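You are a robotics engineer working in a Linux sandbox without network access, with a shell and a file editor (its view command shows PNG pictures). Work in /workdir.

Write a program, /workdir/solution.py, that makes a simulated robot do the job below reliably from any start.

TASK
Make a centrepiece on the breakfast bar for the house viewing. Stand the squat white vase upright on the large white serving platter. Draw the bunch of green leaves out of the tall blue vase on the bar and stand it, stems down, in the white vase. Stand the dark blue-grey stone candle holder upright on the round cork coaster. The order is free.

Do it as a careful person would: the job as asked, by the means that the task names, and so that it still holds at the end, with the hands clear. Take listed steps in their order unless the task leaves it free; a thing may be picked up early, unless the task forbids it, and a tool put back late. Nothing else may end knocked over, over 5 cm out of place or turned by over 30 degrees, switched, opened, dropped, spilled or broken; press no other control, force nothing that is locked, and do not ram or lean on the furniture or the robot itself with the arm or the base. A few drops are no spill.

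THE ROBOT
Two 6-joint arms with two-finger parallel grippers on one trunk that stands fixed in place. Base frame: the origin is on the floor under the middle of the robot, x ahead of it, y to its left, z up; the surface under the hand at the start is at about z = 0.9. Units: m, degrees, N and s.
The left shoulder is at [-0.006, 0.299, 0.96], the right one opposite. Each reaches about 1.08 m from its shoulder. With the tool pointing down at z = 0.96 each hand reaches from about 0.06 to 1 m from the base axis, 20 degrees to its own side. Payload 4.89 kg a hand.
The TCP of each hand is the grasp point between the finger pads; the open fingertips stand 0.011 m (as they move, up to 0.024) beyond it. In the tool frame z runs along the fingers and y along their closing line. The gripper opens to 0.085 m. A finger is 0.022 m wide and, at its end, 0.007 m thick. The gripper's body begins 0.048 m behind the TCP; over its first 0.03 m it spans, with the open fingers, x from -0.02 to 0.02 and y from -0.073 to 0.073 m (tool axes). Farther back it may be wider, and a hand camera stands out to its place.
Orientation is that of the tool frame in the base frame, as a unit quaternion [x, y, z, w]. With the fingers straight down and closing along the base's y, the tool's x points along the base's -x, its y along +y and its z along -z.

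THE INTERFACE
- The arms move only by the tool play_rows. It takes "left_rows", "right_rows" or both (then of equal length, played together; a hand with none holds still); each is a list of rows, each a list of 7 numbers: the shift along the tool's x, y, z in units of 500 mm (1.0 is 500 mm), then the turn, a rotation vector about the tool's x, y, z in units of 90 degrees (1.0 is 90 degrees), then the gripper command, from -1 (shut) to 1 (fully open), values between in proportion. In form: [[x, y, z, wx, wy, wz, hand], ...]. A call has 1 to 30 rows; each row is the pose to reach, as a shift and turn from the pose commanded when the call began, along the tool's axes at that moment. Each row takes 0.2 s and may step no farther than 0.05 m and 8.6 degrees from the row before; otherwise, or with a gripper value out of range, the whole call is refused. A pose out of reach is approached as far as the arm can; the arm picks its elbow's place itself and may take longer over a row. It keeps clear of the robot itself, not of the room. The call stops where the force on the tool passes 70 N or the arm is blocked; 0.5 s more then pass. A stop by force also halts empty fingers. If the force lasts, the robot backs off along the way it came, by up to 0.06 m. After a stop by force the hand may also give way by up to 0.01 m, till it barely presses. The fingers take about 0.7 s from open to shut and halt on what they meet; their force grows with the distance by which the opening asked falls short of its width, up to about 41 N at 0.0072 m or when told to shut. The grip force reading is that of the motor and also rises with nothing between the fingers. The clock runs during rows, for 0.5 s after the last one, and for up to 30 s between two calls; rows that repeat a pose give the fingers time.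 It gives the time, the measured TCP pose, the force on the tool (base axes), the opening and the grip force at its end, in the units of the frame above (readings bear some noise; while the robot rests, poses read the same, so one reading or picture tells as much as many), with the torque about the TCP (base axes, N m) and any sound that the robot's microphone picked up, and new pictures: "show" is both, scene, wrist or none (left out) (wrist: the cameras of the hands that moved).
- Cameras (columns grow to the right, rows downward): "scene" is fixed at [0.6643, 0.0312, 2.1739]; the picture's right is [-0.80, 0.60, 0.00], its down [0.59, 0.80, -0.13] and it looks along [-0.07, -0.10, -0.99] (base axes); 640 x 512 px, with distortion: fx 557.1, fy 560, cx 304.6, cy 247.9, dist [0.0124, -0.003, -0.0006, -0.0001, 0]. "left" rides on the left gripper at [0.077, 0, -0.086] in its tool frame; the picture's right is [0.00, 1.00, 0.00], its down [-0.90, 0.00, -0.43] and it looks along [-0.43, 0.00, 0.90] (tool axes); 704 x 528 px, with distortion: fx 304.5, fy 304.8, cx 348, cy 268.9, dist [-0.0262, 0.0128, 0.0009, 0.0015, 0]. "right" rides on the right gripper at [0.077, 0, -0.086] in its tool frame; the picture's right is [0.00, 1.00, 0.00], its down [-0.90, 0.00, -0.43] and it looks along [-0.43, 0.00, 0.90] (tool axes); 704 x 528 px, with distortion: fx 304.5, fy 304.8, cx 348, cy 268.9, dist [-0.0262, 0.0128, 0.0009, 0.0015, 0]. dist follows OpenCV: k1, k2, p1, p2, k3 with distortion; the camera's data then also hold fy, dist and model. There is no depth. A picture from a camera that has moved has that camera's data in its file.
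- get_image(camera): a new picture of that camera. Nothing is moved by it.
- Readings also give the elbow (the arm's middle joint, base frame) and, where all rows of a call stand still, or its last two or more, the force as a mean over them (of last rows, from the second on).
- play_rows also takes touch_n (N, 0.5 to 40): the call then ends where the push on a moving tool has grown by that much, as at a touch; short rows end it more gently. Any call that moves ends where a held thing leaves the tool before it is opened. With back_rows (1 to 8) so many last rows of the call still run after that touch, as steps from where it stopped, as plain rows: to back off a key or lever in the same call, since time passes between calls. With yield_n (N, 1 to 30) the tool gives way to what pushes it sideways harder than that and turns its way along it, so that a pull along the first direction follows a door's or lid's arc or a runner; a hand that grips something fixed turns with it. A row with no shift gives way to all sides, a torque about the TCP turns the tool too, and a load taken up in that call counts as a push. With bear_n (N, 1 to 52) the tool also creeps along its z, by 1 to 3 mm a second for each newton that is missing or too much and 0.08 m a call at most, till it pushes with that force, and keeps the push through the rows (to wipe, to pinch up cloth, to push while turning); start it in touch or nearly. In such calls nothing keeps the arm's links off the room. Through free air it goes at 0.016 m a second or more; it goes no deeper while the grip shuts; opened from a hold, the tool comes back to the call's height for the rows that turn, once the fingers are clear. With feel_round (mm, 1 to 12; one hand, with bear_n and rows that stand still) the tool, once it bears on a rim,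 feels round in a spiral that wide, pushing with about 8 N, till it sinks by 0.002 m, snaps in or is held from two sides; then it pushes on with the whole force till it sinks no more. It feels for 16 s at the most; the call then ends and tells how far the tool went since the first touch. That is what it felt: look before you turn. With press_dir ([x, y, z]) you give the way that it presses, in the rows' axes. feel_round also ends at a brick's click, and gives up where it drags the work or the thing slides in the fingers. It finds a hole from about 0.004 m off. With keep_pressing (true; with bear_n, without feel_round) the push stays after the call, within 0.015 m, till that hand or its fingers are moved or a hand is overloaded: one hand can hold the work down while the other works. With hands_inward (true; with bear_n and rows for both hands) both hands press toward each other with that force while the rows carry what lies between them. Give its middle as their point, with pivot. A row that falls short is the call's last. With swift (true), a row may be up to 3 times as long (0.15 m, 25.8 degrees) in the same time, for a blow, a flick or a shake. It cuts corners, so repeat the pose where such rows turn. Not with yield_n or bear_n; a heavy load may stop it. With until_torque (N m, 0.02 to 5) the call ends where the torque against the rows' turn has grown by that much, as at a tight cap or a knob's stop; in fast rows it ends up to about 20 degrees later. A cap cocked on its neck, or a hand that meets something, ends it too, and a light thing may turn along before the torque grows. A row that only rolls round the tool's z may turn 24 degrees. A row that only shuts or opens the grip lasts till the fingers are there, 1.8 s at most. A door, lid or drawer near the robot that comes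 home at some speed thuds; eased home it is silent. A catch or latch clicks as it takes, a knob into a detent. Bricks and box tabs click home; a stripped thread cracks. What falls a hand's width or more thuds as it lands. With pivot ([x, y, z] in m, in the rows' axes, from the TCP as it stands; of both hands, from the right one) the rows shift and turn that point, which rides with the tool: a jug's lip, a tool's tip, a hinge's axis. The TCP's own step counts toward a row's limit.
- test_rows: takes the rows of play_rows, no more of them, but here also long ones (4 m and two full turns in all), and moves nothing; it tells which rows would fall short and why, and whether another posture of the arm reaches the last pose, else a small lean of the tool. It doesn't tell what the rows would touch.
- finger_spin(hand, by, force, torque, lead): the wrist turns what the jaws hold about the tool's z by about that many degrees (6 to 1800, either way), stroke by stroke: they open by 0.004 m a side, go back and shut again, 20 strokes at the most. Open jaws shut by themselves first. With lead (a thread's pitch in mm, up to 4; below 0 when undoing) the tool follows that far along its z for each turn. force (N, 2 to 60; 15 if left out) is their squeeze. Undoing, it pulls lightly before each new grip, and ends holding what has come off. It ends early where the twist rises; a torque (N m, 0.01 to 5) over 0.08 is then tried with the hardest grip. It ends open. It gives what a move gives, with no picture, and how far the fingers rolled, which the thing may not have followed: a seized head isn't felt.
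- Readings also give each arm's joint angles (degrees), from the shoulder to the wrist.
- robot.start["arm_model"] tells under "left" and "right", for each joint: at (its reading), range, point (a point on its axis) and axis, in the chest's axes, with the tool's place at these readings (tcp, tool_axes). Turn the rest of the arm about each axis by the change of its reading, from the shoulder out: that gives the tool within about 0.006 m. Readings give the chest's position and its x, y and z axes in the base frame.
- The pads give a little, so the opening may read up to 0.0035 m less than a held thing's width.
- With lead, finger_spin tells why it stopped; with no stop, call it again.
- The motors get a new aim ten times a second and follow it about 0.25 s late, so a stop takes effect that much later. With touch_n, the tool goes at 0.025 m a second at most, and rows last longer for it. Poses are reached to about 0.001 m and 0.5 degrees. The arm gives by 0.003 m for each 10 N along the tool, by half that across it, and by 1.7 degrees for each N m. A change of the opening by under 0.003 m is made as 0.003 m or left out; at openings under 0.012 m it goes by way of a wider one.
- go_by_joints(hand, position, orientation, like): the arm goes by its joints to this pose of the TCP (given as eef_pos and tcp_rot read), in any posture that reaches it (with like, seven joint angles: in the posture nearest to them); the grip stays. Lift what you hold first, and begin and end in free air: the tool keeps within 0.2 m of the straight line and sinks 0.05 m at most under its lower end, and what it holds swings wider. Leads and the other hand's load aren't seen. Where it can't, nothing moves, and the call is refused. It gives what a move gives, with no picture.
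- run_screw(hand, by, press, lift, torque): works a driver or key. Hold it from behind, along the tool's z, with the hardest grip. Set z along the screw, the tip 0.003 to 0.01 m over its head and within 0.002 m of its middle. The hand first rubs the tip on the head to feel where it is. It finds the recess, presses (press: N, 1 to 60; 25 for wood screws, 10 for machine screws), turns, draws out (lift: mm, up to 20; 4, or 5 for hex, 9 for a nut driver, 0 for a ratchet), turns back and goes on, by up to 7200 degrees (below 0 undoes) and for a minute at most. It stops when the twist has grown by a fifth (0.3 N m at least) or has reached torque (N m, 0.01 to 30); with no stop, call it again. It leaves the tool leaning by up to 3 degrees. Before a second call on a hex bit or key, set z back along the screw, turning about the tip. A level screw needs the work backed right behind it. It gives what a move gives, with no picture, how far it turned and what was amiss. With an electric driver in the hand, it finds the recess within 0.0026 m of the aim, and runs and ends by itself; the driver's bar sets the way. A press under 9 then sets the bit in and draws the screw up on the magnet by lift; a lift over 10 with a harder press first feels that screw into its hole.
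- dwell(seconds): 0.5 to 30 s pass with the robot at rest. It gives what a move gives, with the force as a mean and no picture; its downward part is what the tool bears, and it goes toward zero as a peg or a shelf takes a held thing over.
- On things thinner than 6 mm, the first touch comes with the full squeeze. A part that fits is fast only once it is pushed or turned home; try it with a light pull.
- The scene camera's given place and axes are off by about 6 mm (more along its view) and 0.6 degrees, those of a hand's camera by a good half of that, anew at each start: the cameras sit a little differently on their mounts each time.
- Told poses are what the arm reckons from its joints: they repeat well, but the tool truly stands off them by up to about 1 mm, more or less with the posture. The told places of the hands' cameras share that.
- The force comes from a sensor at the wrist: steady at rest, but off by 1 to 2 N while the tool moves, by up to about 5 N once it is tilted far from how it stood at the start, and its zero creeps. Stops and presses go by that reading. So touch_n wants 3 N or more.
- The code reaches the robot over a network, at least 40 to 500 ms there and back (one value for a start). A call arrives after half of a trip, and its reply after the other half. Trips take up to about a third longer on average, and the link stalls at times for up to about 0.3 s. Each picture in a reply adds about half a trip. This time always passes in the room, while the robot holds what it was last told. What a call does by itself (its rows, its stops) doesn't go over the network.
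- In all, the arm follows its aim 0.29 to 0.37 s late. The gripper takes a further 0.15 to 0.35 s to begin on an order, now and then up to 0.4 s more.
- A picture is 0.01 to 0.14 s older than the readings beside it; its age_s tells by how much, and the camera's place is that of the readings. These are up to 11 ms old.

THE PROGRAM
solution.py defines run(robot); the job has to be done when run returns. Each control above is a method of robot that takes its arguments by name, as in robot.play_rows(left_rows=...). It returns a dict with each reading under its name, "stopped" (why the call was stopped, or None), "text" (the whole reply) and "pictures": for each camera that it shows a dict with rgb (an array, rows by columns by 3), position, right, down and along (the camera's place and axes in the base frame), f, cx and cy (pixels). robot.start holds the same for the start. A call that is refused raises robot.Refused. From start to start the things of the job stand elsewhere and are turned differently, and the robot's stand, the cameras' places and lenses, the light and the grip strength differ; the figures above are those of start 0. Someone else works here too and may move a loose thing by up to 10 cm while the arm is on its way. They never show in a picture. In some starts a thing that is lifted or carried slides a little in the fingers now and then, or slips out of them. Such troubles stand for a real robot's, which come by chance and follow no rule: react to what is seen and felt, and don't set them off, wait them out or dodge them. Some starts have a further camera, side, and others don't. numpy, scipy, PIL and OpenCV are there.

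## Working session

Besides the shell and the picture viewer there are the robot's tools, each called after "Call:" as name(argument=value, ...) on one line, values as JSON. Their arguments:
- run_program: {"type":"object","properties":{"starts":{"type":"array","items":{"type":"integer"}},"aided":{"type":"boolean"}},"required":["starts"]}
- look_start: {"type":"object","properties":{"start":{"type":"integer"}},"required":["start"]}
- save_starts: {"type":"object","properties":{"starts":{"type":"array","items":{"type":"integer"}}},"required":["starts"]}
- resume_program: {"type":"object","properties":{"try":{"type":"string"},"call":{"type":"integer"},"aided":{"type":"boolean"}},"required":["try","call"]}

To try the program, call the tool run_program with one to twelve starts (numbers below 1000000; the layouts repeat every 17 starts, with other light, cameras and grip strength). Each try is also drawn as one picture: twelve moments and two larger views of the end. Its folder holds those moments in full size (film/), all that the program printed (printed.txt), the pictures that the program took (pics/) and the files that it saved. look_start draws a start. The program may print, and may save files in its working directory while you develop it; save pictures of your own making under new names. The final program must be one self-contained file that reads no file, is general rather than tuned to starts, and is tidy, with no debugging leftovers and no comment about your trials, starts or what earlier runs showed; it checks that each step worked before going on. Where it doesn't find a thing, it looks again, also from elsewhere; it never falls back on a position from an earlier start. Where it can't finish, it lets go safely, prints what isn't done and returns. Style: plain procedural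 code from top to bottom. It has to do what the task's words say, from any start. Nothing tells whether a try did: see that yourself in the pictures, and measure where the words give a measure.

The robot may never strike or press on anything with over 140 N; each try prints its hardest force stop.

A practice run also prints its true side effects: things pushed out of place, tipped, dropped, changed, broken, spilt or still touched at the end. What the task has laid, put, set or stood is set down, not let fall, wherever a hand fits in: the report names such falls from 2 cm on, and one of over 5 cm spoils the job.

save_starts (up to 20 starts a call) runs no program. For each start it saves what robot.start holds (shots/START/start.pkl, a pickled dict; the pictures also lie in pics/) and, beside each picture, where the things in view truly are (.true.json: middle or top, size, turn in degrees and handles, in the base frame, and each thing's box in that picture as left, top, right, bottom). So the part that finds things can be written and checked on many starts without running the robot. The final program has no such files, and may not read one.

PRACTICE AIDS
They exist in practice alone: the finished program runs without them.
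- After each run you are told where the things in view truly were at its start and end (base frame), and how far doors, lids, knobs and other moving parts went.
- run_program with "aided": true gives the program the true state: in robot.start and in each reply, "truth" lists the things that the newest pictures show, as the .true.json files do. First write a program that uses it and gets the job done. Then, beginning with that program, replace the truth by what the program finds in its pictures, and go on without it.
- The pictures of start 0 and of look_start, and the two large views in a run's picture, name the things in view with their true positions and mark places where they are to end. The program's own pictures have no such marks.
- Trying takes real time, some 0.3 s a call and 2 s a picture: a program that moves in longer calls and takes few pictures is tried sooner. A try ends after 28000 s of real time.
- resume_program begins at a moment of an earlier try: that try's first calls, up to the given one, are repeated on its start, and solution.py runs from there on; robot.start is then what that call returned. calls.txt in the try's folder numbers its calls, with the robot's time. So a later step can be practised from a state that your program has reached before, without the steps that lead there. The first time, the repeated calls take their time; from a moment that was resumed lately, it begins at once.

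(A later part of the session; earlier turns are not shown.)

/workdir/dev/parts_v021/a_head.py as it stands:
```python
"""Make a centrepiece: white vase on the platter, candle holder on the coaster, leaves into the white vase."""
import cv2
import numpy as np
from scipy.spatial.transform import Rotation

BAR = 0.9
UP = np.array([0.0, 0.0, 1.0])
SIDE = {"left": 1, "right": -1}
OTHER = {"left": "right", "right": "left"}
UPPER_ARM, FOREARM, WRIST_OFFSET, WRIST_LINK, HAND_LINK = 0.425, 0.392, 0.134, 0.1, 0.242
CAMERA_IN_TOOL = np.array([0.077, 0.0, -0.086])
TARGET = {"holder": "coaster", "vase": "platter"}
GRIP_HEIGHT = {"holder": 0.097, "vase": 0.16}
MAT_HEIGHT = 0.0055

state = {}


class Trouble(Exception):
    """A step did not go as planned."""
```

```bash
cd /workdir/dev; ls; wc -l parts/*
```

```text
build.sh
dry.py
dry2.py
e1.py
e2.py
e3.py
ids.py
lg.sh
lib0.py
lib_dev.py
load.py
m.png
m0.png
m1.png
m2.png
mont.py
o.txt
o2.txt
parts
parts_v019
parts_v021
parts_v025
show.py
solution_v021.py
sum.py
surveys.py
sweep.py
t1.py
t10.py
t11.py
t12.py
t13.py
t14.py
t15.py
t16.py
t17.py
t18.py
t19.py
t2.py
t20.py
t21.py
t22.py
t23.py
t24.py
t25.py
t26.py
t27.py
t28.py
t29.py
t3.py
t30.py
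t31.py
t32.py
t33.py
t34.py
t35.py
t36.py
t37.py
t38.py
t39.py
t4.py
t40.py
t41.py
t5.py
t6.py
t7.py
t8.py
t9.py
tab.py
yaws.py
   24 parts/a_head.py
  162 parts/b_plan.py
   67 parts/c_move.py
  340 parts/d_see.py
  594 parts/e_job.py
  115 parts/x_aided.py
   22 parts/y_drop.py
   64 parts/z_wrap.py
 1388 total
```

```bash
cd /workdir/dev; cat parts/a_head.py parts/b_plan.py
```

```text
"""Make a centrepiece: white vase on the platter, candle holder on the coaster, leaves into the white vase."""
from itertools import product

import cv2
import numpy as np
from scipy.spatial.transform import Rotation

BAR = 0.9
UP = np.array([0.0, 0.0, 1.0])
UPRIGHT = np.eye(3)
SIDE = {"left": 1, "right": -1}
OTHER = {"left": "right", "right": "left"}
UPPER_ARM, FOREARM, WRIST_OFFSET, WRIST_LINK, HAND_LINK = 0.425, 0.392, 0.134, 0.1, 0.242
CAMERA_IN_TOOL = np.array([0.077, 0.0, -0.086])
TARGET = {"holder": "coaster", "vase": "platter"}
GRIP_HEIGHT = {"holder": 0.097, "vase": 0.16}
MAT_HEIGHT = 0.0055

state = {}


class Trouble(Exception):
    """A step did not go as planned."""


# ---------------------------------------------------------------- geometry and path planning

def norm(v):
    return np.linalg.norm(v, axis=-1)


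def unit(v):
    v = np.asarray(v, float)
    return v / np.maximum(norm(v), 1e-9)[..., None]


def heading(yaw):
    return np.array([np.cos(np.radians(yaw)), np.sin(np.radians(yaw)), 0.0])


def level(v):
    return unit(v * np.array([1, 1, 0]))


def bearing(v):
    return np.degrees(np.arctan2(v[1], v[0]))


def tipped(yaw, degrees=90):
    """The turn that tips an upright thing over toward yaw."""
    return Rotation.from_rotvec(np.radians(degrees) * np.cross(UP, heading(yaw))).as_matrix()


def tool_frame(yaw, pitch):
    """Tool axes with the fingers pointing along yaw, pitch degrees below level, closing level, camera underneath."""
    c, s = np.cos(np.radians(pitch)), np.sin(np.radians(pitch))
    z = c * heading(yaw) - s * UP
    x = -s * heading(yaw) - c * UP
    return np.column_stack([x, np.cross(z, x), z])


def sample_path(poses, step, turn):
    """Positions and orientations along straight legs through the poses, the first one included."""
    places, frames = [poses[0][0][None]], [poses[0][1][None]]
    for (p0, r0), (p1, r1) in zip(poses, poses[1:]):
        twist = Rotation.from_matrix(r0.T @ r1).as_rotvec()
        count = int(max(1, np.ceil(norm(p1 - p0) / step), np.ceil(np.degrees(norm(twist)) / turn)))
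        t = np.arange(1, count + 1)[:, None] / count
        places.append(p0 + t * (p1 - p0))
        frames.append(r0 @ Rotation.from_rotvec(t * twist).as_matrix())
    return np.concatenate(places), np.concatenate(frames)


def solve_arm(hand, places, frames):
    """Joint angles, their least margin to a limit or singularity (degrees) and balls that cover the arm."""
    side, base = SIDE[hand], state["shoulder"][hand]
    x, z = frames[:, :, 0], frames[:, :, 2]
    wrist = places - HAND_LINK * z
    out = wrist - base
    radius = np.maximum(norm(out[:, :2]), WRIST_OFFSET + 1e-6)
    swing = np.arctan2(out[:, 1], out[:, 0]) + side * np.arcsin(WRIST_OFFSET / radius)
    ahead = np.column_stack([np.cos(swing), np.sin(swing), 0 * swing])
    across = np.cross(UP, ahead)
    inward = -side * across
    link = unit(np.cross(z, across))
    knuckle = wrist - WRIST_LINK * link
    r, h = np.sum((knuckle - base) * ahead, 1), knuckle[:, 2] - base[2]
    bend = np.arccos(np.clip((r * r + h * h - UPPER_ARM ** 2 - FOREARM ** 2) / (2 * UPPER_ARM * FOREARM), -1, 1))
    lean = np.arctan2(r, h) - np.arctan2(FOREARM * np.sin(bend), UPPER_ARM + FOREARM * np.cos(bend))
    nod = (lean + bend - np.arctan2(-link[:, 2], np.sum(link * ahead, 1)) + 1.33) % (2 * np.pi) - 1.33
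    wag = np.arccos(np.clip(np.sum(z * inward, 1), -1, 1))
    roll = side * np.arctan2(np.sum(np.cross(link, x) * z, 1), -np.sum(link * x, 1))
    q = np.degrees(np.column_stack([-side * swing, lean, bend, nod, wag, roll]))
    low, high = [-48, -60, 12, -63, 14, -172], [120, 100, 158, 271, 165, 172]
    margin = np.minimum(np.minimum(q - low, high - q).min(1), (radius - 0.18) * 500)
    elbow = base + UPPER_ARM * (np.sin(lean)[:, None] * ahead + np.cos(lean)[:, None] * UP)
    fore_end = knuckle - (WRIST_OFFSET - 0.007) * inward
    balls = [(base + t * (elbow - base) + 0.138 * inward, 0.06) for t in (0.2, 0.4, 0.6, 0.8, 1.0)]
    balls += [(elbow + t * (fore_end - elbow), 0.06 if t in (0, 1) else 0.048) for t in (0, 0.2, 0.4, 0.6, 0.8, 1)]
    balls += [((fore_end + knuckle) / 2, 0.045), (knuckle - 0.015 * link, 0.055), ((knuckle + wrist) / 2, 0.045)]
    balls += [(wrist + along * z, size) for along, size in ((-0.015, 0.055), (0.05, 0.047), (0.1, 0.047), (0.14, 0.045))]
    return q, margin, np.stack([b[0] for b in balls], 1), np.array([b[1] for b in balls])


HAND_BALLS = np.array(
    [[0, s * y, z, r] for s in (-1, 1)
     for y, z, r in ((0.046, 0.003, 0.011), (0.048, -0.018, 0.013), (0.054, -0.04, 0.02), (0.05, -0.068, 0.025))]
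    + [[0, 0, -0.073, 0.025], [0.082, 0, -0.096, 0.027], [0.05, 0, -0.11, 0.02], [-0.052, 0, -0.105, 0.022]])


def hand_balls(places, frames, load=None):
    balls = HAND_BALLS if load is None else np.vstack([HAND_BALLS, load])
    return places[:, None] + np.einsum("nij,bj->nbi", frames, balls[:, :3]), balls[:, 3]


def gap_to_room(centres, radii, posts):
    """Least distance of the balls from upright cylinders (x, y, radius, bottom, top) and from the wall."""
    flat = norm(centres[..., None, :2] - posts[:, :2]) - posts[:, 2]
    high = np.maximum(posts[:, 3] - centres[..., None, 2], centres[..., None, 2] - posts[:, 4])
    gaps = (np.hypot(np.maximum(flat, 0), np.maximum(high, 0)) + np.minimum(np.maximum(flat, high), 0)).min(-1)
    if state["wall corner"] is not None:
        beyond = (centres[..., :2] - state["wall corner"]) * [-1, 1]
        gaps = np.minimum(gaps, norm(np.maximum(beyond, 0)) + np.minimum(beyond.max(-1), 0))
    return (gaps - radii).min()


def clearance(hand, poses, posts, load=None):
    """How far arm, hand and load stay from everything along the poses (-1 if out of reach), and the joint margin."""
    places, frames = sample_path(poses, 0.025, 6)
    q, margin, arm, arm_radii = solve_arm(hand, places, frames)
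    if margin.min() < 0 or np.abs(np.diff(q, axis=0)).max(initial=0) > 35:
        return -1.0, -1.0
    tool, tool_radii = hand_balls(places, frames, load)
    centres, radii = np.concatenate([arm, tool], 1), np.concatenate([arm_radii, tool_radii])
    other, other_radii = whole_arm(OTHER[hand], state["load"][OTHER[hand]])
    own = len(arm_radii) + len(HAND_BALLS)
    return min(gap_to_room(centres, radii, posts),
               (centres[:, :own, 2] - radii[:own]).min() - BAR + 0.02,
               (norm(centres[:, :, None] - other) - radii[:, None] - other_radii).min() - 0.02,
               (norm(centres[:, 14:, None] - arm[:, None, :5]) - radii[14:, None] - arm_radii[:5]).min(),
               (norm(tool[:, :, None] - arm[:, None, 5:11]) - tool_radii[:, None] - arm_radii[5:11]).min() + 0.01,
               ), margin.min()


def whole_arm(hand, load=None):
    """Balls that cover the arm as it stands, with its hand and load."""
    place, frame = pose(hand)
    _, _, arm, arm_radii = solve_arm(hand, place[None], frame[None])
    tool, tool_radii = hand_balls(place[None], frame[None], load)
    return np.concatenate([arm[0], tool[0]]), np.concatenate([arm_radii, tool_radii])


def halfway(r0, r1, t=0.5):
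    return r0 @ Rotation.from_rotvec(t * Rotation.from_matrix(r0.T @ r1).as_rotvec()).as_matrix()


def among_things(place):
    """Whether a place lies within the part of the bar that the things take up."""
    things = np.array(list(state["at"].values()))[:, :2]
    return np.all(place[:2] > things.min(0) - 0.08) and np.all(place[:2] < things.max(0) + 0.03)


def find_route(hand, start, goal, posts, load=None, rises=(0, 0.08, 0.16, 0.26), want=0.03):
    """The first of some simple routes that keeps clear, else the one that comes nearest to it, else None."""
    want = min([want] + [clearance(hand, [end], posts, load)[0] - 0.003 for end in (start, goal)])
    if want < -0.02:
        return None
    detours = [np.zeros(3)] + [size * heading(yaw) for size in (0.07, 0.15, 0.25)
                               for yaw in (180, 135, 225, 90, 270, 45, 315, 0)]
    best, best_gap = None, min(0.008, want - 0.004)
    for rise in rises:
        ends = [(np.append(p[:2], max(start[0][2], goal[0][2]) + rise), r) for p, r in (start, goal)]
        for detour in detours:
            for along, turned in ((0.5, 0.5), (0, 0), (1, 1), (0.5, 0), (0.5, 1)):
                first, second = ends if rise else (start, goal)
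                via = first[0] + along * (second[0] - first[0]) + detour, halfway(start[1], goal[1], turned)
                if load is not None and not among_things(via[0]):
                    continue
                for route in [[start, via, goal]] + [[start, first, via, second, goal]] * (rise > 0):
                    gap = clearance(hand, route, posts, load)[0]
                    if gap >= want:
                        return route
                    if gap > best_gap:
                        best, best_gap = route, gap
    return best
```

```bash
cd /workdir/dev; cat parts/c_move.py parts/d_see.py
```

```text
# ---------------------------------------------------------------- moving

# Lookouts for both hands as (x, y to the hand's own side, z, yaw to that side, pitch).
LOOKOUTS = [(0.42, 0.38, 1.38, -20, 68), (0.38, 0.24, 1.36, 0, 86), (0.42, 0.3, 1.42, -10, 52)]


def pose(hand):
    now = state["now"]
    return np.array(now[hand + "_eef_pos"], float), Rotation.from_quat(now[hand + "_tcp_rot"]).as_matrix()


def opening(hand):
    return state["now"][hand + "_width"]


def play(hand, poses, step=0.04, turn=7, **options):
    """Move through the poses, easing in and out. Returns why the move was stopped, or None."""
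    places, frames = sample_path([pose(hand)] + poses, step / 4, turn / 4)
    last, marks = len(places) - 1, [0]
    while marks[-1] < last:
        marks.append(marks[-1] + min(4, len(marks) + 1, max(1, (last - marks[-1] + 1) // 2)))
    for first in range(0, len(marks) - 1, 30):
        p0, r0 = places[marks[first]], frames[marks[first]]
        part = marks[first + 1:first + 31]
        rows = np.column_stack([(places[part] - p0) @ r0 / 0.5,
                                Rotation.from_matrix(r0.T @ frames[part]).as_rotvec() / (np.pi / 2),
                                np.full(len(part), state["grip"][hand])])
        state["now"] = state["robot"].play_rows(**{hand + "_rows": rows.tolist()}, **options)
        if state["now"]["stopped"]:
            return state["now"]["stopped"]
    return None


def move(hand, poses, **options):
    """Move through the poses and make sure that the hand got there."""
    stopped = play(hand, poses, **options)
    if stopped:
        raise Trouble(f"the {hand} hand was stopped: {stopped}")
    if norm(pose(hand)[0] - poses[-1][0]) > 0.01:
        raise Trouble(f"the {hand} hand fell short")


def set_grip(hand, *commands):
    state["grip"][hand] = commands[-1]
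    state["now"] = state["robot"].play_rows(**{hand + "_rows": [[0, 0, 0, 0, 0, 0, c] for c in commands]})


def lookout(hand, number=0):
    x, y, z, yaw, pitch = LOOKOUTS[number]
    return np.array([x, y * SIDE[hand], z]), tool_frame(yaw * SIDE[hand], pitch)


def travel(hand, goal, posts):
    """Take the empty hand to a pose by a clear route, if need be by way of a lookout."""
    for stops in [[goal]] + [[lookout(hand, number), goal] for number in range(len(LOOKOUTS))]:
        routes = [find_route(hand, start, end, posts) for start, end in zip([pose(hand)] + stops, stops)]
        if all(routes):
            move(hand, [where for route in routes for where in route[1:]])
            return
    raise Trouble(f"no clear route for the {hand} hand")


def shut(hand):
    """Shut the fingers; the second call makes sure that they have come to rest."""
    set_grip(hand, -1, -1)
    set_grip(hand, -1)


# ---------------------------------------------------------------- seeing

# Profiles as (radius, height), from the foot up.
SHAPES = {
    "vase": [(0.03, 0), (0.043, 0.013), (0.054, 0.035), (0.058, 0.064), (0.0585, 0.107), (0.057, 0.118), (0.026, 0.138),
             (0.026, 0.176)],
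    "holder": [(0.031, 0), (0.035, 0.009), (0.0345, 0.049), (0.024, 0.063), (0.031, 0.084), (0.034, 0.105), (0.027, 0.124)],
    "platter": [(0.08, 0), (0.135, 0.021), (0.135, 0.024)],
    "coaster": [(0.05, 0), (0.05, 0.006)],
    "tall vase": [(0.049, 0.04), (0.049, 0.226)],
    "stem": [(0.0065, 0), (0.0065, 0.115)],
    "bunch": [(0.03, 0.225), (0.085, 0.27), (0.085, 0.33), (0.04, 0.365)],
}
# Brightness, warmth and greenness against the bare bar: the usual value and its spread.
COLOURS = {
    "vase": ((0.45, -0.45, -0.06), (0.8, 0.2, 0.1)),
    "holder": ((-0.4, -0.5, -0.1), (0.7, 0.23, 0.1)),
    "platter": ((0.65, -0.46, -0.06), (0.45, 0.2, 0.1)),
    "coaster": ((0.3, -0.03, 0.0), (0.55, 0.24, 0.1)),
    "tall vase": ((-0.4, -0.52, -0.11), (0.7, 0.28, 0.1)),
    "leaves": ((-0.15, -0.33, 0.07), (0.6, 0.22, 0.085)),
    "stem": ((-0.25, -0.3, 0.18), (0.6, 0.3, 0.13)),
}
# How far a true outline may lie from that of the profile, for things with facets or a relief.
FACETS = {"holder": 0.004, "vase": 0.003}
MOUTH = 0.021
BAR_AREA = (0.25, -0.55), (1.1, 0.8)


def grid(low, high, step):
    xs, ys = np.meshgrid(np.arange(low[0], high[0] + 1e-9, step), np.arange(low[1], high[1] + 1e-9, step))
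    return np.stack([xs, ys, 0 * xs + BAR], -1)


def project(picture, points):
    """Pixels of points; those behind the camera land outside the picture."""
    local = (points - picture["position"]) @ np.array([picture["right"], picture["down"], picture["along"]]).T
    depth = np.maximum(local[..., 2], 1e-4)
    x, y = np.clip(local[..., 0] / depth, -2, 2), np.clip(local[..., 1] / depth, -2, 2)
    k1, k2, p1, p2, k3 = picture.get("dist", np.zeros(5))
    r = x * x + y * y
    gain = 1 + r * (k1 + r * (k2 + r * k3))
    x, y = x * gain + 2 * p1 * x * y + p2 * (r + 2 * x * x), y * gain + p1 * (r + 2 * y * y) + 2 * p2 * x * y
    return np.stack([picture["cx"] + picture["f"] * x, picture["cy"] + picture.get("fy", picture["f"]) * y], -1)


def sample(image, pixels):
    """The image's values at an array (rows, columns, 2) of pixels; zero outside the picture."""
    return cv2.remap(image, pixels.astype(np.float32), None, cv2.INTER_LINEAR)


def past_fingers(picture, camera):
    """1 where the picture is not taken up by the camera's own gripper, else 0."""
    clear = np.zeros(picture["rgb"].shape[:2], np.float32)
    clear[6:-6, 6:-6] = 1
    if camera in SIDE:
        (place, frame), half = pose(camera), opening(camera) / 2
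        boxes = [((-0.02, 0.03), (-0.04, 0.04), (-0.07, -0.055))]
        for side in (-1, 1):
            boxes += [((-0.012, 0.012), (side * half, side * (half + 0.012)), (-0.03, 0.028 - 0.3 * half)),
                      ((-0.018, 0.018), (side * (half - 0.008), side * (half + 0.045)), (-0.07, -0.03))]
        for box in boxes:
            corners = place + np.stack(np.meshgrid(*box), -1).reshape(-1, 3) @ frame.T
            cv2.fillConvexPoly(clear, cv2.convexHull(project(picture, corners).astype(np.int32)), 0)
    return clear


def past_arms(picture):
    """1 where the picture is not taken up by an arm, else 0."""
    clear = np.ones(picture["rgb"].shape[:2], np.float32)
    for hand in SIDE:
        centres, radii = whole_arm(hand)
        depths = (centres - picture["position"]) @ picture["along"]
        for pixel, radius, depth in zip(project(picture, centres), radii, depths):
            if depth > 0.17:
                cv2.circle(clear, pixel.astype(int).tolist(), int(picture["f"] * radius / depth), 0, -1)
    return clear


def prepare(picture, camera, arms_in_front=True):
    """Add to a picture its clear part and each pixel's tones: logarithms, so that light and colour cast drop out."""
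    clear = past_fingers(picture, camera) * (past_arms(picture) if arms_in_front else 1)
    r, g, b = np.moveaxis(np.log(cv2.GaussianBlur(picture["rgb"].astype(np.float32), (0, 0), 1.0) + 10), -1, 0)
    tones = np.stack([(r + g + b) / 3, r - b, g - (r + b) / 2], -1)
    if camera not in state["bar tone"]:
        pixels = project(picture, grid((0.3, -0.35), (0.75, 0.55), 0.01))
        bar = sample(tones, pixels)[sample(clear, pixels) == 1]
        state["bar tone"][camera] = np.median(bar[np.argsort(bar[:, 1])[len(bar) // 2:len(bar) * 9 // 10]], 0)
    return dict(picture, clear=clear, tones=tones - state["bar tone"][camera], camera=camera)


def likeness(tones, name):
    usual, spread = COLOURS[name]
    return 1 / (1 + np.sum(((tones - usual) / spread) ** 2, -1) ** 3)


def rings(profile, count):
    round_ = np.array([heading(yaw) for yaw in np.arange(count) * 360 / count])
    return np.array([radius * round_ + height * UP for radius, height in profile])


def surface(name, spacing, count):
    """Rings of points on a thing with its foot at the origin."""
    radii, heights = np.transpose(SHAPES[name])
    levels = np.union1d(heights, np.arange(heights[0], heights[-1], spacing))
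    return rings(zip(np.interp(levels, heights, radii), levels), count)


def foot_height(name, frame):
    """How high the middle of a tipped thing's foot is over what the thing rests on."""
    return max(0, -(rings(SHAPES[name], 24) @ frame[2]).min())


def outline(name, eye, frame):
    """Points on the outline of a thing with its foot at the origin, seen from the eye, and the outline's directions."""
    corners, top = surface(name, 0.02, 40) @ frame.T, SHAPES[name][-1][1]
    along = unit(corners.mean((0, 1)) - eye)
    right = unit(np.cross(along, [0.6, 0.8, 0.01]))
    axes = np.array([right, np.cross(along, right), along])
    local = (corners - eye) @ axes.T
    flat = local[..., :2] / np.maximum(local[..., 2:], 0.02)
    scale = 190 / np.abs(flat).max()
    mask = np.zeros((400, 400), np.uint8)
    for pair in np.concatenate([flat[:-1], flat[1:]], 1):
        cv2.fillConvexPoly(mask, cv2.convexHull(np.round(pair * scale + 200).astype(np.int32)), 1)
    border = (max(cv2.findContours(mask, cv2.RETR_EXTERNAL, cv2.CHAIN_APPROX_NONE)[0], key=len)[:, 0] - 200) / scale
    picked = np.arange(72) * len(border) // 72
    depth = local[..., 2].ravel()[norm(border[picked, None] - flat.reshape(-1, 2)).argmin(1)]
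    points = eye + np.column_stack([border[picked], np.ones(72)]) @ axes * depth[:, None]
    ways = unit(border[(picked + 6) % len(border)] - border[picked - 6]) @ axes[:2]
    below_leaves = points[:, 2] < top - 0.011
    if name == "tall vase" and eye[2] > top and below_leaves.sum() > 20:
        points, ways = points[below_leaves], ways[below_leaves]
    if name == "vase" and unit(eye @ frame - top * UP)[2] > 0.3:
        mouth = rings([(MOUTH, top)], 16)[0] @ frame.T
        points, ways = np.vstack([points, mouth]), np.vstack([ways, unit(np.cross(mouth, frame[:, 2]))])
    return points, ways


def evidence(picture, name, points, ways, slack):
    """For each of many outlines: above 0 where the picture shows it within the slack, below where it does not."""
    pixels = project(picture, points)
    middle = len(points) // 2
    along = unit(project(picture, points[middle] + 0.001 * ways) - pixels[middle])
    outward = along[:, ::-1] * [-1, 1]
    width = max(1.5, max(slack, FACETS.get(name, 0.0015)) * picture["f"] / norm(points[middle].mean(0) - picture["position"]))
    inner, outer, ahead, behind, deep = (sample(picture["tones"], pixels + step) for step in (
        -width * outward, width * outward, width * along, -width * along, -(width + 2) * outward))
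    edge = np.maximum(norm(inner - outer) - 0.7 * norm(ahead - behind), 0)
    clear = sample(picture["clear"], pixels)
    alike = (likeness(deep, name) * clear).sum(1) / (clear.sum(1) + 1e-6)
    return ((edge / (edge + 0.08) * alike[:, None] - 0.3) * clear).mean(1)


def hide(picture, name, foot):
    """The picture with a thing that stands in it left out of the clear part."""
    clear = picture["clear"].copy()
    corners = foot + rings([(radius + 0.005, height) for radius, height in SHAPES[name]], 16)
    if ((corners - picture["position"]) @ picture["along"]).min() > 0.02:
        for pair in project(picture, np.concatenate([corners[:-1], corners[1:]], 1)):
            cv2.fillConvexPoly(clear, cv2.convexHull(pair.astype(np.int32)), 0)
    return dict(picture, clear=clear)


def scan(picture, name, feet, frame, slack):
    """The evidence for the thing standing at each of the places."""
    flat = feet.reshape(-1, 3)
    scores = np.zeros(len(flat))
    cells = np.round(flat[:, :2] / (0.2 * norm(flat.mean(0) - picture["position"]))) @ [1000, 1]
    for cell in np.unique(cells):
        part = flat[cells == cell]
        points, ways = outline(name, picture["position"] - part.mean(0), frame)
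        scores[cells == cell] = evidence(picture, name, part[:, None] + points, ways, slack)
    return scores.reshape(feet.shape[:-1])


def settle(score, spread, rounds=6):
    """The small change, within about the spread, that scores best, and that score. score takes changes and a slack."""
    random = np.random.default_rng(0)
    best = np.zeros(len(spread))
    for shrink in 0.6 ** np.arange(rounds):
        changes = best + random.normal(size=(100 * len(spread), len(spread))) * spread * shrink
        scores = score(changes, 0.4 * spread[0] * shrink)
        best = changes[np.argsort(scores)[-8:]].mean(0)
    return best, scores.max()


def shifted(points, middle, plane, hinge, changes):
    """The points round a middle, for each of many changes: two shifts in a plane and a turn round the hinge."""
    turns = Rotation.from_rotvec(changes[:, 2:] * hinge).as_matrix()
    return (middle + changes[:, :2] @ plane)[:, None] + np.einsum("nij,pj->npi", turns, points)


def fit(picture, name, foot, frame):
    """Where close to the foot the thing stands in this picture, and how well that fits."""
    points, ways = outline(name, picture["position"] - foot, frame)

    def score(shifts, slack):
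        return evidence(picture, name, (foot + shifts @ np.eye(3)[:2])[:, None] + points, ways, slack)

    shift, quality = settle(score, np.array([0.004, 0.004]))
    return foot + np.append(shift, 0), quality


def doubt(picture, place):
    """By how much a place that is read from this picture may be off."""
    return 0.003 + 0.012 * norm(place - picture["position"])


def locate(name, pictures, low, high, frame=UPRIGHT):
    """The place between two corners where the pictures agree best that the thing stands, and the two best fits' sum."""
    step = 0.008
    feet = grid(low, high, step)
    feet[..., 2] = floor_under(feet, name) + foot_height(name, frame)
    scores = [scan(picture, name, feet, frame, 0.6 * step) for picture in pictures]
    spans = [int(round(doubt(picture, feet.mean((0, 1))) / step)) for picture in pictures]
    total = sum(cv2.dilate(score, np.ones((2 * span + 1,) * 2, np.uint8)) for score, span in zip(scores, spans))
    rough = feet.reshape(-1, 3)[total.argmax()]
    fits = []
    for picture, score, span in zip(pictures, scores, spans):
        near = np.abs(feet - rough).max(-1) < (span + 0.5) * step
        fits.append(fit(picture, name, feet[near][score[near].argmax()], frame))
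    weights = [max(quality - 0.03, 1e-6) / doubt(picture, place) ** 2 for picture, (place, quality) in zip(pictures, fits)]
    return np.average([place for place, _ in fits], 0, weights), sum(sorted(quality for _, quality in fits)[-2:])


def floor_under(feet, name):
    """The height at which a thing would stand at these places."""
    floor = np.full(feet.shape[:-1], BAR)
    if name in TARGET:
        for mat in TARGET.values():
            if mat in state["at"]:
                floor[norm((feet - state["at"][mat])[..., :2]) < SHAPES[mat][-1][0] + 0.01] = BAR + MAT_HEIGHT
    return floor


def map_foliage(pictures):
    """Places at all heights over the bar, and how clearly foliage shows at each."""
    centres = np.vstack([grid(*BAR_AREA, 0.01) + height * UP for height in np.arange(0.05, 0.6, 0.015)])
    total = 0
    for picture in pictures:
        light = picture["tones"][..., 0]
        rough = cv2.GaussianBlur(np.abs(light - cv2.GaussianBlur(light, (0, 0), 4)), (0, 0), 3)
        leafy = likeness(cv2.GaussianBlur(picture["tones"], (0, 0), 2), "leaves") * np.clip(rough / 0.03 - 0.6, 0, 1)
        blur = 0.05 * picture["f"] / norm(np.append(np.mean(BAR_AREA, 0), BAR + 0.2) - picture["position"])
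        leafy = cv2.GaussianBlur((leafy * picture["clear"]).astype(np.float32), (0, 0), blur)
        total = total + np.sqrt(sample(leafy, project(picture, centres)))
    return centres.reshape(-1, 3), total.ravel()


def grain(picture, blur):
    """The fine pattern of light and dark in a picture, whatever its contrast."""
    light = picture["tones"][..., 0]
    band = cv2.GaussianBlur(light, (0, 0), blur) - cv2.GaussianBlur(light, (0, 0), 3 * blur)
    return band / (np.abs(band) + 0.02)


def follow(before, picture, name, foot, axis, ahead):
    """The foot and axis of a held thing, from how its pattern has slid and tipped between two pictures of its hand."""
    around = surface(name, 0.004, 50).reshape(-1, 3)
    points = foot + Rotation.from_rotvec(np.cross(UP, axis)).apply(around)
    facing = np.sum(level(around) * level(picture["position"] - points), 1) > 0.4
    points = points[facing & (sample(picture["clear"], project(picture, points[None]))[0] == 1)]
    if len(points) < 50:
        return foot, axis
    middle = points.mean(0)

    def moved(changes, points):
        return shifted(points - middle, middle, np.array([ahead, UP]), np.cross(UP, ahead), changes)

    def score(changes, slack):
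        blur = max(1.5, 2000 * slack)
        was = sample(grain(before, blur), project(picture, points[None]))[0]
        now = sample(grain(picture, blur), project(picture, moved(changes, points)))
        return unit(now - now.mean(1, keepdims=True)) @ unit(was - was.mean())

    change, match = settle(score, np.array([0.008, 0.008, 0.1]))
    if match < score(np.zeros((1, 3)), 0)[0] + 0.08:
        return foot, axis
    foot, top = moved(change[None], np.array([foot, foot + axis]))[0]
    return foot, top - foot


def seam(picture, starts, way, length):
    """How well a line or an edge shows that runs along the way from each of the starts."""
    points = starts.reshape(-1, 1, 3) + np.arange(0.015, length, 0.01)[:, None] * way
    pixels = project(picture, points)
    along = 3 * unit(project(picture, points + 0.001 * way) - pixels)
    across = along[..., ::-1] * [-1, 1]
    here, ahead, one, other = (sample(picture["tones"], pixels + step) for step in (0, along, across, -across))
    contrast = np.maximum(norm(one - here) + norm(other - here) - 2 * norm(ahead - here), 0)
    return (contrast / (contrast + 0.25) * sample(picture["clear"], pixels)).mean(1).reshape(starts.shape[:2])


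def find_wall_corner(pictures, low, high):
    """Where an upright edge meets the two foot lines of the wall, which run ahead and to the right from there."""
    step = 0.004
    corners, total = grid(low, high, step), 0
    for picture in pictures:
        score = seam(picture, corners, UP, 0.3)
        for way in (heading(0), heading(-90)):
            score += seam(picture, corners, way, 0.2) - seam(picture, corners, -way, 0.14)
        total = total + cv2.GaussianBlur(score, (0, 0), 0.5 * doubt(picture, corners.mean((0, 1))) / step)
    return corners.reshape(-1, 3)[total.argmax(), :2]


def find_clutter(pictures):
    """Places on the borders of whatever of some size stands on the bar and looks cooler than it from all sides."""
    places, votes = grid(*BAR_AREA, 0.01) + 0.04 * UP, 0
    for picture in pictures:
        pixels = project(picture, places)
        cool = np.clip((-sample(picture["tones"], pixels)[..., 1] - 0.25) / 0.1, -3, 1)
        votes = votes + cool * (sample(picture["clear"], pixels) == 1)
    taken = cv2.morphologyEx((votes > 1.3).astype(np.uint8), cv2.MORPH_CLOSE, np.ones((3, 3), np.uint8))
    return [places[row, column, :2] for border in cv2.findContours(taken, cv2.RETR_EXTERNAL, cv2.CHAIN_APPROX_NONE)[0]
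            if cv2.contourArea(border) > 20 for column, row in border[::4, 0]]


def sight_stem(picture, middle):
    """Find the bare stem near an expected middle. Returns its foot and axis as seen square on, and how well it fits."""
    depth = level(middle - picture["position"])
    plane = np.array([np.cross(UP, depth), UP])
    shifts = grid((-0.15, -0.07), (0.15, 0.09), 0.005)[..., :2].reshape(-1, 2) @ plane
    best = (-np.inf,)
    for lean in np.radians(np.arange(-42, 43, 6)):
        frame = Rotation.from_rotvec(lean * depth).as_matrix()
        points, ways = outline("stem", picture["position"] - middle, frame)
        scores = evidence(picture, "stem", (middle + shifts)[:, None] + points - 0.0575 * frame[:, 2], ways, 0.003)
        if scores.max() > best[0]:
            best = scores.max(), middle + shifts[scores.argmax()], frame[:, 2], points - 0.0575 * frame[:, 2], ways
    _, middle, axis, points, ways = best

    def score(changes, slack):
        return evidence(picture, "stem", shifted(points, middle, plane, depth, changes), ways, slack)

    change, quality = settle(score, np.array([0.003, 0.006, 0.06]))
    foot, top = shifted(np.array([-0.0575 * axis, 0.0575 * axis]), middle, plane, depth, change[None])[0]
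    return foot, unit(top - foot), quality
```

```bash
cd /workdir/dev; sed -n 1,330p parts/e_job.py
```

```text
# ---------------------------------------------------------------- keeping track of the things

# Upright cylinders (radius, bottom, top) that cover each thing.
POSTS = {
    "vase": [(0.059, 0, 0.118), (0.028, 0, 0.176)],
    "holder": [(0.038, 0, 0.124)],
    "platter": [(0.135, 0, 0.024)],
    "coaster": [(0.05, 0, 0.006)],
    "tall vase": [(0.05, 0, 0.226)],
    "bunch": [(0.03, 0.1, 0.22), (0.07, 0.22, 0.245), (0.098, 0.245, 0.372)],
}
CAMERA_POLE = (-0.1, 0, 0.03, 0, 3)
# How well a thing has to fit the pictures: anywhere on the bar, and where it is expected.
SURE, FAINT = 0.42, 0.1
FOLIAGE_HEIGHT = 0.28
ON_TARGET = {"holder": 0.016, "vase": 0.04}


def posts(*skip):
    things = [(x, y, radius, z + bottom, z + top) for name, (x, y, z) in state["at"].items()
              if name not in skip for radius, bottom, top in POSTS[name]]
    return np.array([CAMERA_POLE] + things + state["clutter"])


def look(*cameras, **options):
    return [prepare(state["robot"].get_image(camera=camera)["pictures"][camera], camera, **options) for camera in cameras]


def locate_near(name, pictures, place, reach, frame=UPRIGHT):
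    return locate(name, pictures, place[:2] - reach, place[:2] + reach, frame)


def off_target(name):
    return norm((state["at"][name] - state["at"][TARGET[name]])[:2])


def find_lying(name, pictures, yaws):
    """Look for a thing that has tipped over, away from where it stood. Notes where its foot is and its top points."""
    fits = {yaw: locate_near(name, pictures, state["at"][name] + 0.04 * heading(yaw), 0.09, tipped(yaw)) for yaw in yaws}
    yaw = max(fits, key=lambda yaw: fits[yaw][1])
    if fits[yaw][1] < SURE / (1 if len(pictures) > 1 else 3):
        return False
    state["at"][name], state["lying"][name] = fits[yaw][0], yaw
    return True


def find_again(name, pictures, found):
    """Look for a thing all over the bar. One that is partly covered counts when it shows faintly where it was."""
    at = state["at"]
    covers = ["bunch"] + [thing for thing in TARGET if thing in found]
    for thing in covers:
        pictures = [hide(picture, thing, at[thing]) for picture in pictures]
    place, quality = locate(name, pictures, *BAR_AREA)
    needed = SURE
    if quality < SURE and name in at and any(norm((at[thing] - at[name])[:2]) < 0.06 for thing in covers):
        (place, quality), needed = locate_near(name, pictures, at[name], 0.025), FAINT
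    if quality > needed:
        at[name] = place
        found.add(name)
    elif name in TARGET and name in at and find_lying(name, pictures, range(0, 360, 10)):
        found.add(name)


def find_all(pictures, found):
    """Look for all that isn't found yet. The bunch counts as found where it stands in one of the vases."""
    at = state["at"]
    centres, leafy = map_foliage(pictures[-3:])
    if "bunch" not in found:
        at["bunch"] = centres[leafy.argmax()] - FOLIAGE_HEIGHT * UP
    if "tall vase" not in found:
        place, quality = locate_near("tall vase", pictures, at.get("tall vase", at["bunch"]), 0.05)
        if quality > (SURE + FAINT) / 2:
            at["tall vase"] = place
            found.add("tall vase")
    for name in ("vase", "holder", "platter", "coaster", "tall vase"):
        if name not in found:
            find_again(name, pictures, found)
    over = {name: leafy[norm(centres - at[name] - FOLIAGE_HEIGHT * UP) < 0.05].max(initial=0)
            for name in found & {"tall vase", "vase"}}
    if over and max(over.values()) > max(1.1, 0.85 * leafy.max()):
        state["bunch in"] = max(over, key=over.get)
        at["bunch"] = at[state["bunch in"]] + 0.006 * UP
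        found.add("bunch")


def find_surroundings(pictures):
    """Note the corner of the wall behind the tall vase, with some room to spare, and what else stands on the bar."""
    at = state["at"]
    for name in at:
        pictures = [hide(picture, name, at[name]) for picture in pictures]
    near = at["tall vase"][:2]
    state["wall corner"] = find_wall_corner(pictures, near, near + [0.3, 0.35]) + [-0.014, 0.012]
    state["clutter"] = [(*place, 0.025, BAR, BAR + 0.13) for place in find_clutter(pictures[-3:])
                        if all(norm(place - at[name][:2]) > POSTS[name][0][0] + 0.04 for name in at)]


def survey():
    """Find all things anew, from further lookouts as long as one is missing."""
    pictures, found, state["lying"] = state.pop("close look", []), set(), {}
    for number in range(len(LOOKOUTS)):
        for hand in SIDE:
            travel(hand, lookout(hand, number), posts())
        pictures += look("scene", "left", "right")
        find_all(pictures, found)
        if found == set(POSTS):
            break
    else:
        raise Trouble("not found on the bar: " + ", ".join(name for name in POSTS if name not in found))
    if state["wall corner"] is None:
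        find_surroundings(pictures)


def check_place(name, pictures, tolerance):
    """Measure a thing's place again. If it has moved, the step has to be planned anew."""
    place, quality = locate_near(name, pictures, state["at"][name], 0.13)
    if quality < FAINT:
        raise Trouble(f"the {name} is not to be seen where it was")
    shift = norm((place - state["at"][name])[:2])
    state["at"][name] = place
    if shift > tolerance:
        raise Trouble(f"the {name} has moved by {shift:.3f} m")
    return place


# ---------------------------------------------------------------- standing the vase and the holder on their targets

GRIP_WIDTH = {"vase": (0.045, 0.062), "holder": (0.057, 0.08)}
PITCHES = {"vase": (5, 20, 30, 37, 45, 55), "holder": (30, 37, 45, 55)}
GRIP_DEPTH = {"vase": 0.001, "holder": 0.004}
# Balls (height, radius) that cover a carried thing.
BALLS = {"vase": [(0.055, 0.055), (0.07, 0.059), (0.15, 0.029)], "holder": [(0.035, 0.038), (0.09, 0.036)]}
CARRY_HEIGHT = 0.043
WITHDRAWAL = 0.11
EMPTY = 0.012


def back(where, distance):
    return where[0] - distance * where[1][:, 2], where[1]


def raised(where, height):
    return where[0] + height * UP, where[1]


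def merit(gap, margin):
    return min(gap, 0.04) / 0.01 + min(margin, 30) / 10


def turn_between(yaw, other):
    return abs((yaw - other + 180) % 360 - 180)


def lifting(name, grasp):
    """Straight up to the height for carrying, then back from what stands around."""
    place, frame = np.append(grasp[0][:2], BAR + CARRY_HEIGHT + GRIP_HEIGHT[name]), grasp[1]
    return [(place, frame), (place - 0.05 * level(frame[:, 2]), frame)]


def load_balls(name, frame):
    return np.array([[*((height - GRIP_HEIGHT[name]) * UP @ frame), radius] for height, radius in BALLS[name]])


def carried(name):
    """The thing and what rides in it."""
    return [name] + ["bunch"] * (state["bunch in"] == name)


def grasps(hand, name, pitch):
    """The clear ways to take the thing, as (merit, yaw, pose)."""
    ways = []
    for yaw in range(-120, 121, 10):
        grasp = state["at"][name] + GRIP_HEIGHT[name] * UP, tool_frame(yaw, pitch)
        gap, margin = clearance(hand, [back(grasp, 0.12), grasp] + lifting(name, grasp), posts(name))
        if gap > 0.004:
            ways.append((merit(gap, margin), yaw, grasp))
    return ways


def hovers(hand, name, pitch):
    """The clear ways to hold the thing over its target and leave it there, as (merit, yaw, pose)."""
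    ways = []
    for yaw in range(-100, 101, 10):
        hover = state["at"][TARGET[name]] + (CARRY_HEIGHT + GRIP_HEIGHT[name]) * UP, tool_frame(yaw, pitch)
        down = raised(hover, MAT_HEIGHT - CARRY_HEIGHT)
        gap, margin = clearance(hand, [hover, down, back(down, WITHDRAWAL)], posts(*carried(name), TARGET[name]))
        if gap > 0.004:
            ways.append((merit(gap, margin), yaw, hover))
    return ways


def carry_route(hand, name, start, hover, over_platter):
    """A level route for the thing. Unless it may pass over the platter, the spot under it keeps off that, too."""
    load, ignored = load_balls(name, hover[1]), [*carried(name), "coaster"]
    if over_platter:
        ignored.append("platter")
    else:
        load = np.vstack([load, [*(-(GRIP_HEIGHT[name] + 0.025) * UP @ hover[1]), 0.02]])
    return find_route(hand, start, hover, posts(*ignored), load, rises=(0,))


def plan_carry(name):
    """The best way to bring the thing to its target, as (merit of the tighter end, hand, pitch, grasp, hover), or None."""
    options = []
    for hand in SIDE:
        for pitch in PITCHES[name]:
            ends = hovers(hand, name, pitch)
            for merit0, yaw0, grasp in grasps(hand, name, pitch):
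                for merit1, yaw1, hover in ends:
                    least = min(merit0, merit1)
                    total = least + 0.3 * (merit0 + merit1) - turn_between(yaw0, yaw1) / 100 - abs(pitch - 45) / 30
                    options.append((total, least, hand, pitch, grasp, hover))
    options.sort(key=lambda option: -option[0])
    for over_platter, (_, least, hand, pitch, grasp, hover) in product((False, True), options[:40:4]):
        if carry_route(hand, name, lifting(name, grasp)[-1], hover, over_platter):
            return least, hand, pitch, grasp, hover
    return None


def take_hold(hand, name, axis):
    state["unloaded"] = state["now"][hand + "_ft_force"][2]
    shut(hand)
    if not GRIP_WIDTH[name][0] < opening(hand) < GRIP_WIDTH[name][1]:
        raise Trouble(f"the fingers did not close on the {name} as they should")
    axis = axis @ pose(hand)[1]
    state.update(held=(hand, name), foot=-GRIP_HEIGHT[name] * axis, axis=axis)


def pick_up(hand, name, grasp):
    """Close in on the thing in steps. Its distance, which a level view judges poorly, is the mean of all looks."""
    travel(hand, back(grasp, 0.12), posts())
    state["near"] = hand
    ahead, places = level(grasp[1][:, 2]), [state["at"][name]]
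    for distance in (0.09, 0.06, 0):
        places.append(check_place(name, look(hand), 0.02))
        state["at"][name] = places[-1] + ahead * (ahead @ (np.mean(places, 0) - places[-1]))
        grasp = state["at"][name] + GRIP_HEIGHT[name] * UP + GRIP_DEPTH[name] * ahead, grasp[1]
        move(hand, [back(grasp, distance)], step=0.02, touch_n=5)
    take_hold(hand, name, UP)
    state["load"][hand], (state["sight"],) = load_balls(name, grasp[1]), look(hand)
    for leg in lifting(name, grasp):
        move(hand, [leg], step=0.015)
        check_hold(hand, name)


def bears_weight(hand):
    return state["now"][hand + "_ft_force"][2] < state["unloaded"] - 2.5


def held_foot(hand):
    place, frame = pose(hand)
    return place + frame @ state["foot"]


def check_hold(hand, name):
    """The thing has to hang in the fingers with its full weight. Notes how it has slid; returns the picture past it."""
    if not bears_weight(hand) or opening(hand) < GRIP_WIDTH[name][0]:
        raise Trouble(f"the {name} has slipped")
    (picture,), (place, frame) = look(hand), pose(hand)
    foot, axis = follow(state["sight"], picture, name, held_foot(hand), frame @ state["axis"], level(frame[:, 2]))
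    state.update(foot=(foot - place) @ frame, axis=axis @ frame, sight=picture)
    return hide(picture, name, foot)


def line_up(hand, point, heights, around):
    """Poses that hold the load as upright as the arm allows, with its foot at two heights over the point."""
    place, frame = pose(hand)
    twist = np.cross(frame @ state["axis"], UP)
    for share in (1, 0.85, 0.7, 0.5, 0.3, 0):
        turned = Rotation.from_rotvec(share * unit(twist) * np.arcsin(norm(twist))).as_matrix() @ frame
        over, down = ((point + turned @ (height * state["axis"] - state["foot"]), turned) for height in heights)
        if clearance(hand, [(place, frame), over, down, back(down, WITHDRAWAL)], around)[0] > 0:
            return over, down
    raise Trouble(f"the {hand} arm has no room to lower its load")


def bring(hand, name, hover):
    """Carry the thing low over the bar in short legs, making up for how far it has slid. Returns the last pictures."""
    start = np.append(pose(hand)[0][:2], hover[0][2]), pose(hand)[1]
    route = carry_route(hand, name, start, hover, False) or carry_route(hand, name, start, hover, True)
    if route is None:
        raise Trouble(f"no clear route for the {name}")
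    pictures = []
    for leg in list(zip(*sample_path(route, 0.12, 30)))[1:]:
        slid = pose(hand)[0][2] - held_foot(hand)[2] - GRIP_HEIGHT[name]
        move(hand, [raised(leg, max(0, slid))], step=0.025, turn=5)
        pictures.append(check_hold(hand, name))
    return pictures[-2:]


def set_down(hand, name):
    """Lower the thing till it stands, and let go."""
    place, frame = pose(hand)
    if not play(hand, [(np.append(place[:2], BAR + GRIP_HEIGHT[name] - 0.012), frame)], step=0.01, touch_n=3):
        print(f"no touch was felt under the {name}")
    state["at"].update(dict.fromkeys(carried(name), np.append(held_foot(hand)[:2], BAR)))
    let_go(hand)


def let_go(hand):
    """Open the fingers. Shut ones may pinch a rim, so they rise off it before they open wide."""
    if opening(hand) < EMPTY:
        set_grip(hand, -0.5, -0.5)
        play(hand, [raised(pose(hand), 0.03)], step=0.015)
    set_grip(hand, 1, 1)
    state["held"], state["load"][hand] = None, None


def withdraw():
    """Draw the open hand back from what it stands at."""
    hand, state["near"] = state["near"], None
    if hand:
        move(hand, [back(pose(hand), WITHDRAWAL)], step=0.025)
        state["close look"] = look(hand)


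def carry(name, hand, pitch, grasp, hover):
    at, target = state["at"], TARGET[name]
    pick_up(hand, name, grasp)
    for _ in range(4):
        pictures, foot = bring(hand, name, hover), held_foot(hand)
        pictures += [hide(picture, name, foot) for picture in look("scene", OTHER[hand])]
        place, quality = locate_near(target, pictures, at[target], 0.13)
        if quality > SURE and norm(place - at[target]) > 0.012:
            at[target] = place
        if norm((at[target] - hover[0])[:2]) < 0.025:
            over, _ = line_up(hand, at[target], (CARRY_HEIGHT, MAT_HEIGHT), posts(*carried(name), target))
            move(hand, [over], step=0.015, turn=3)
            break
```

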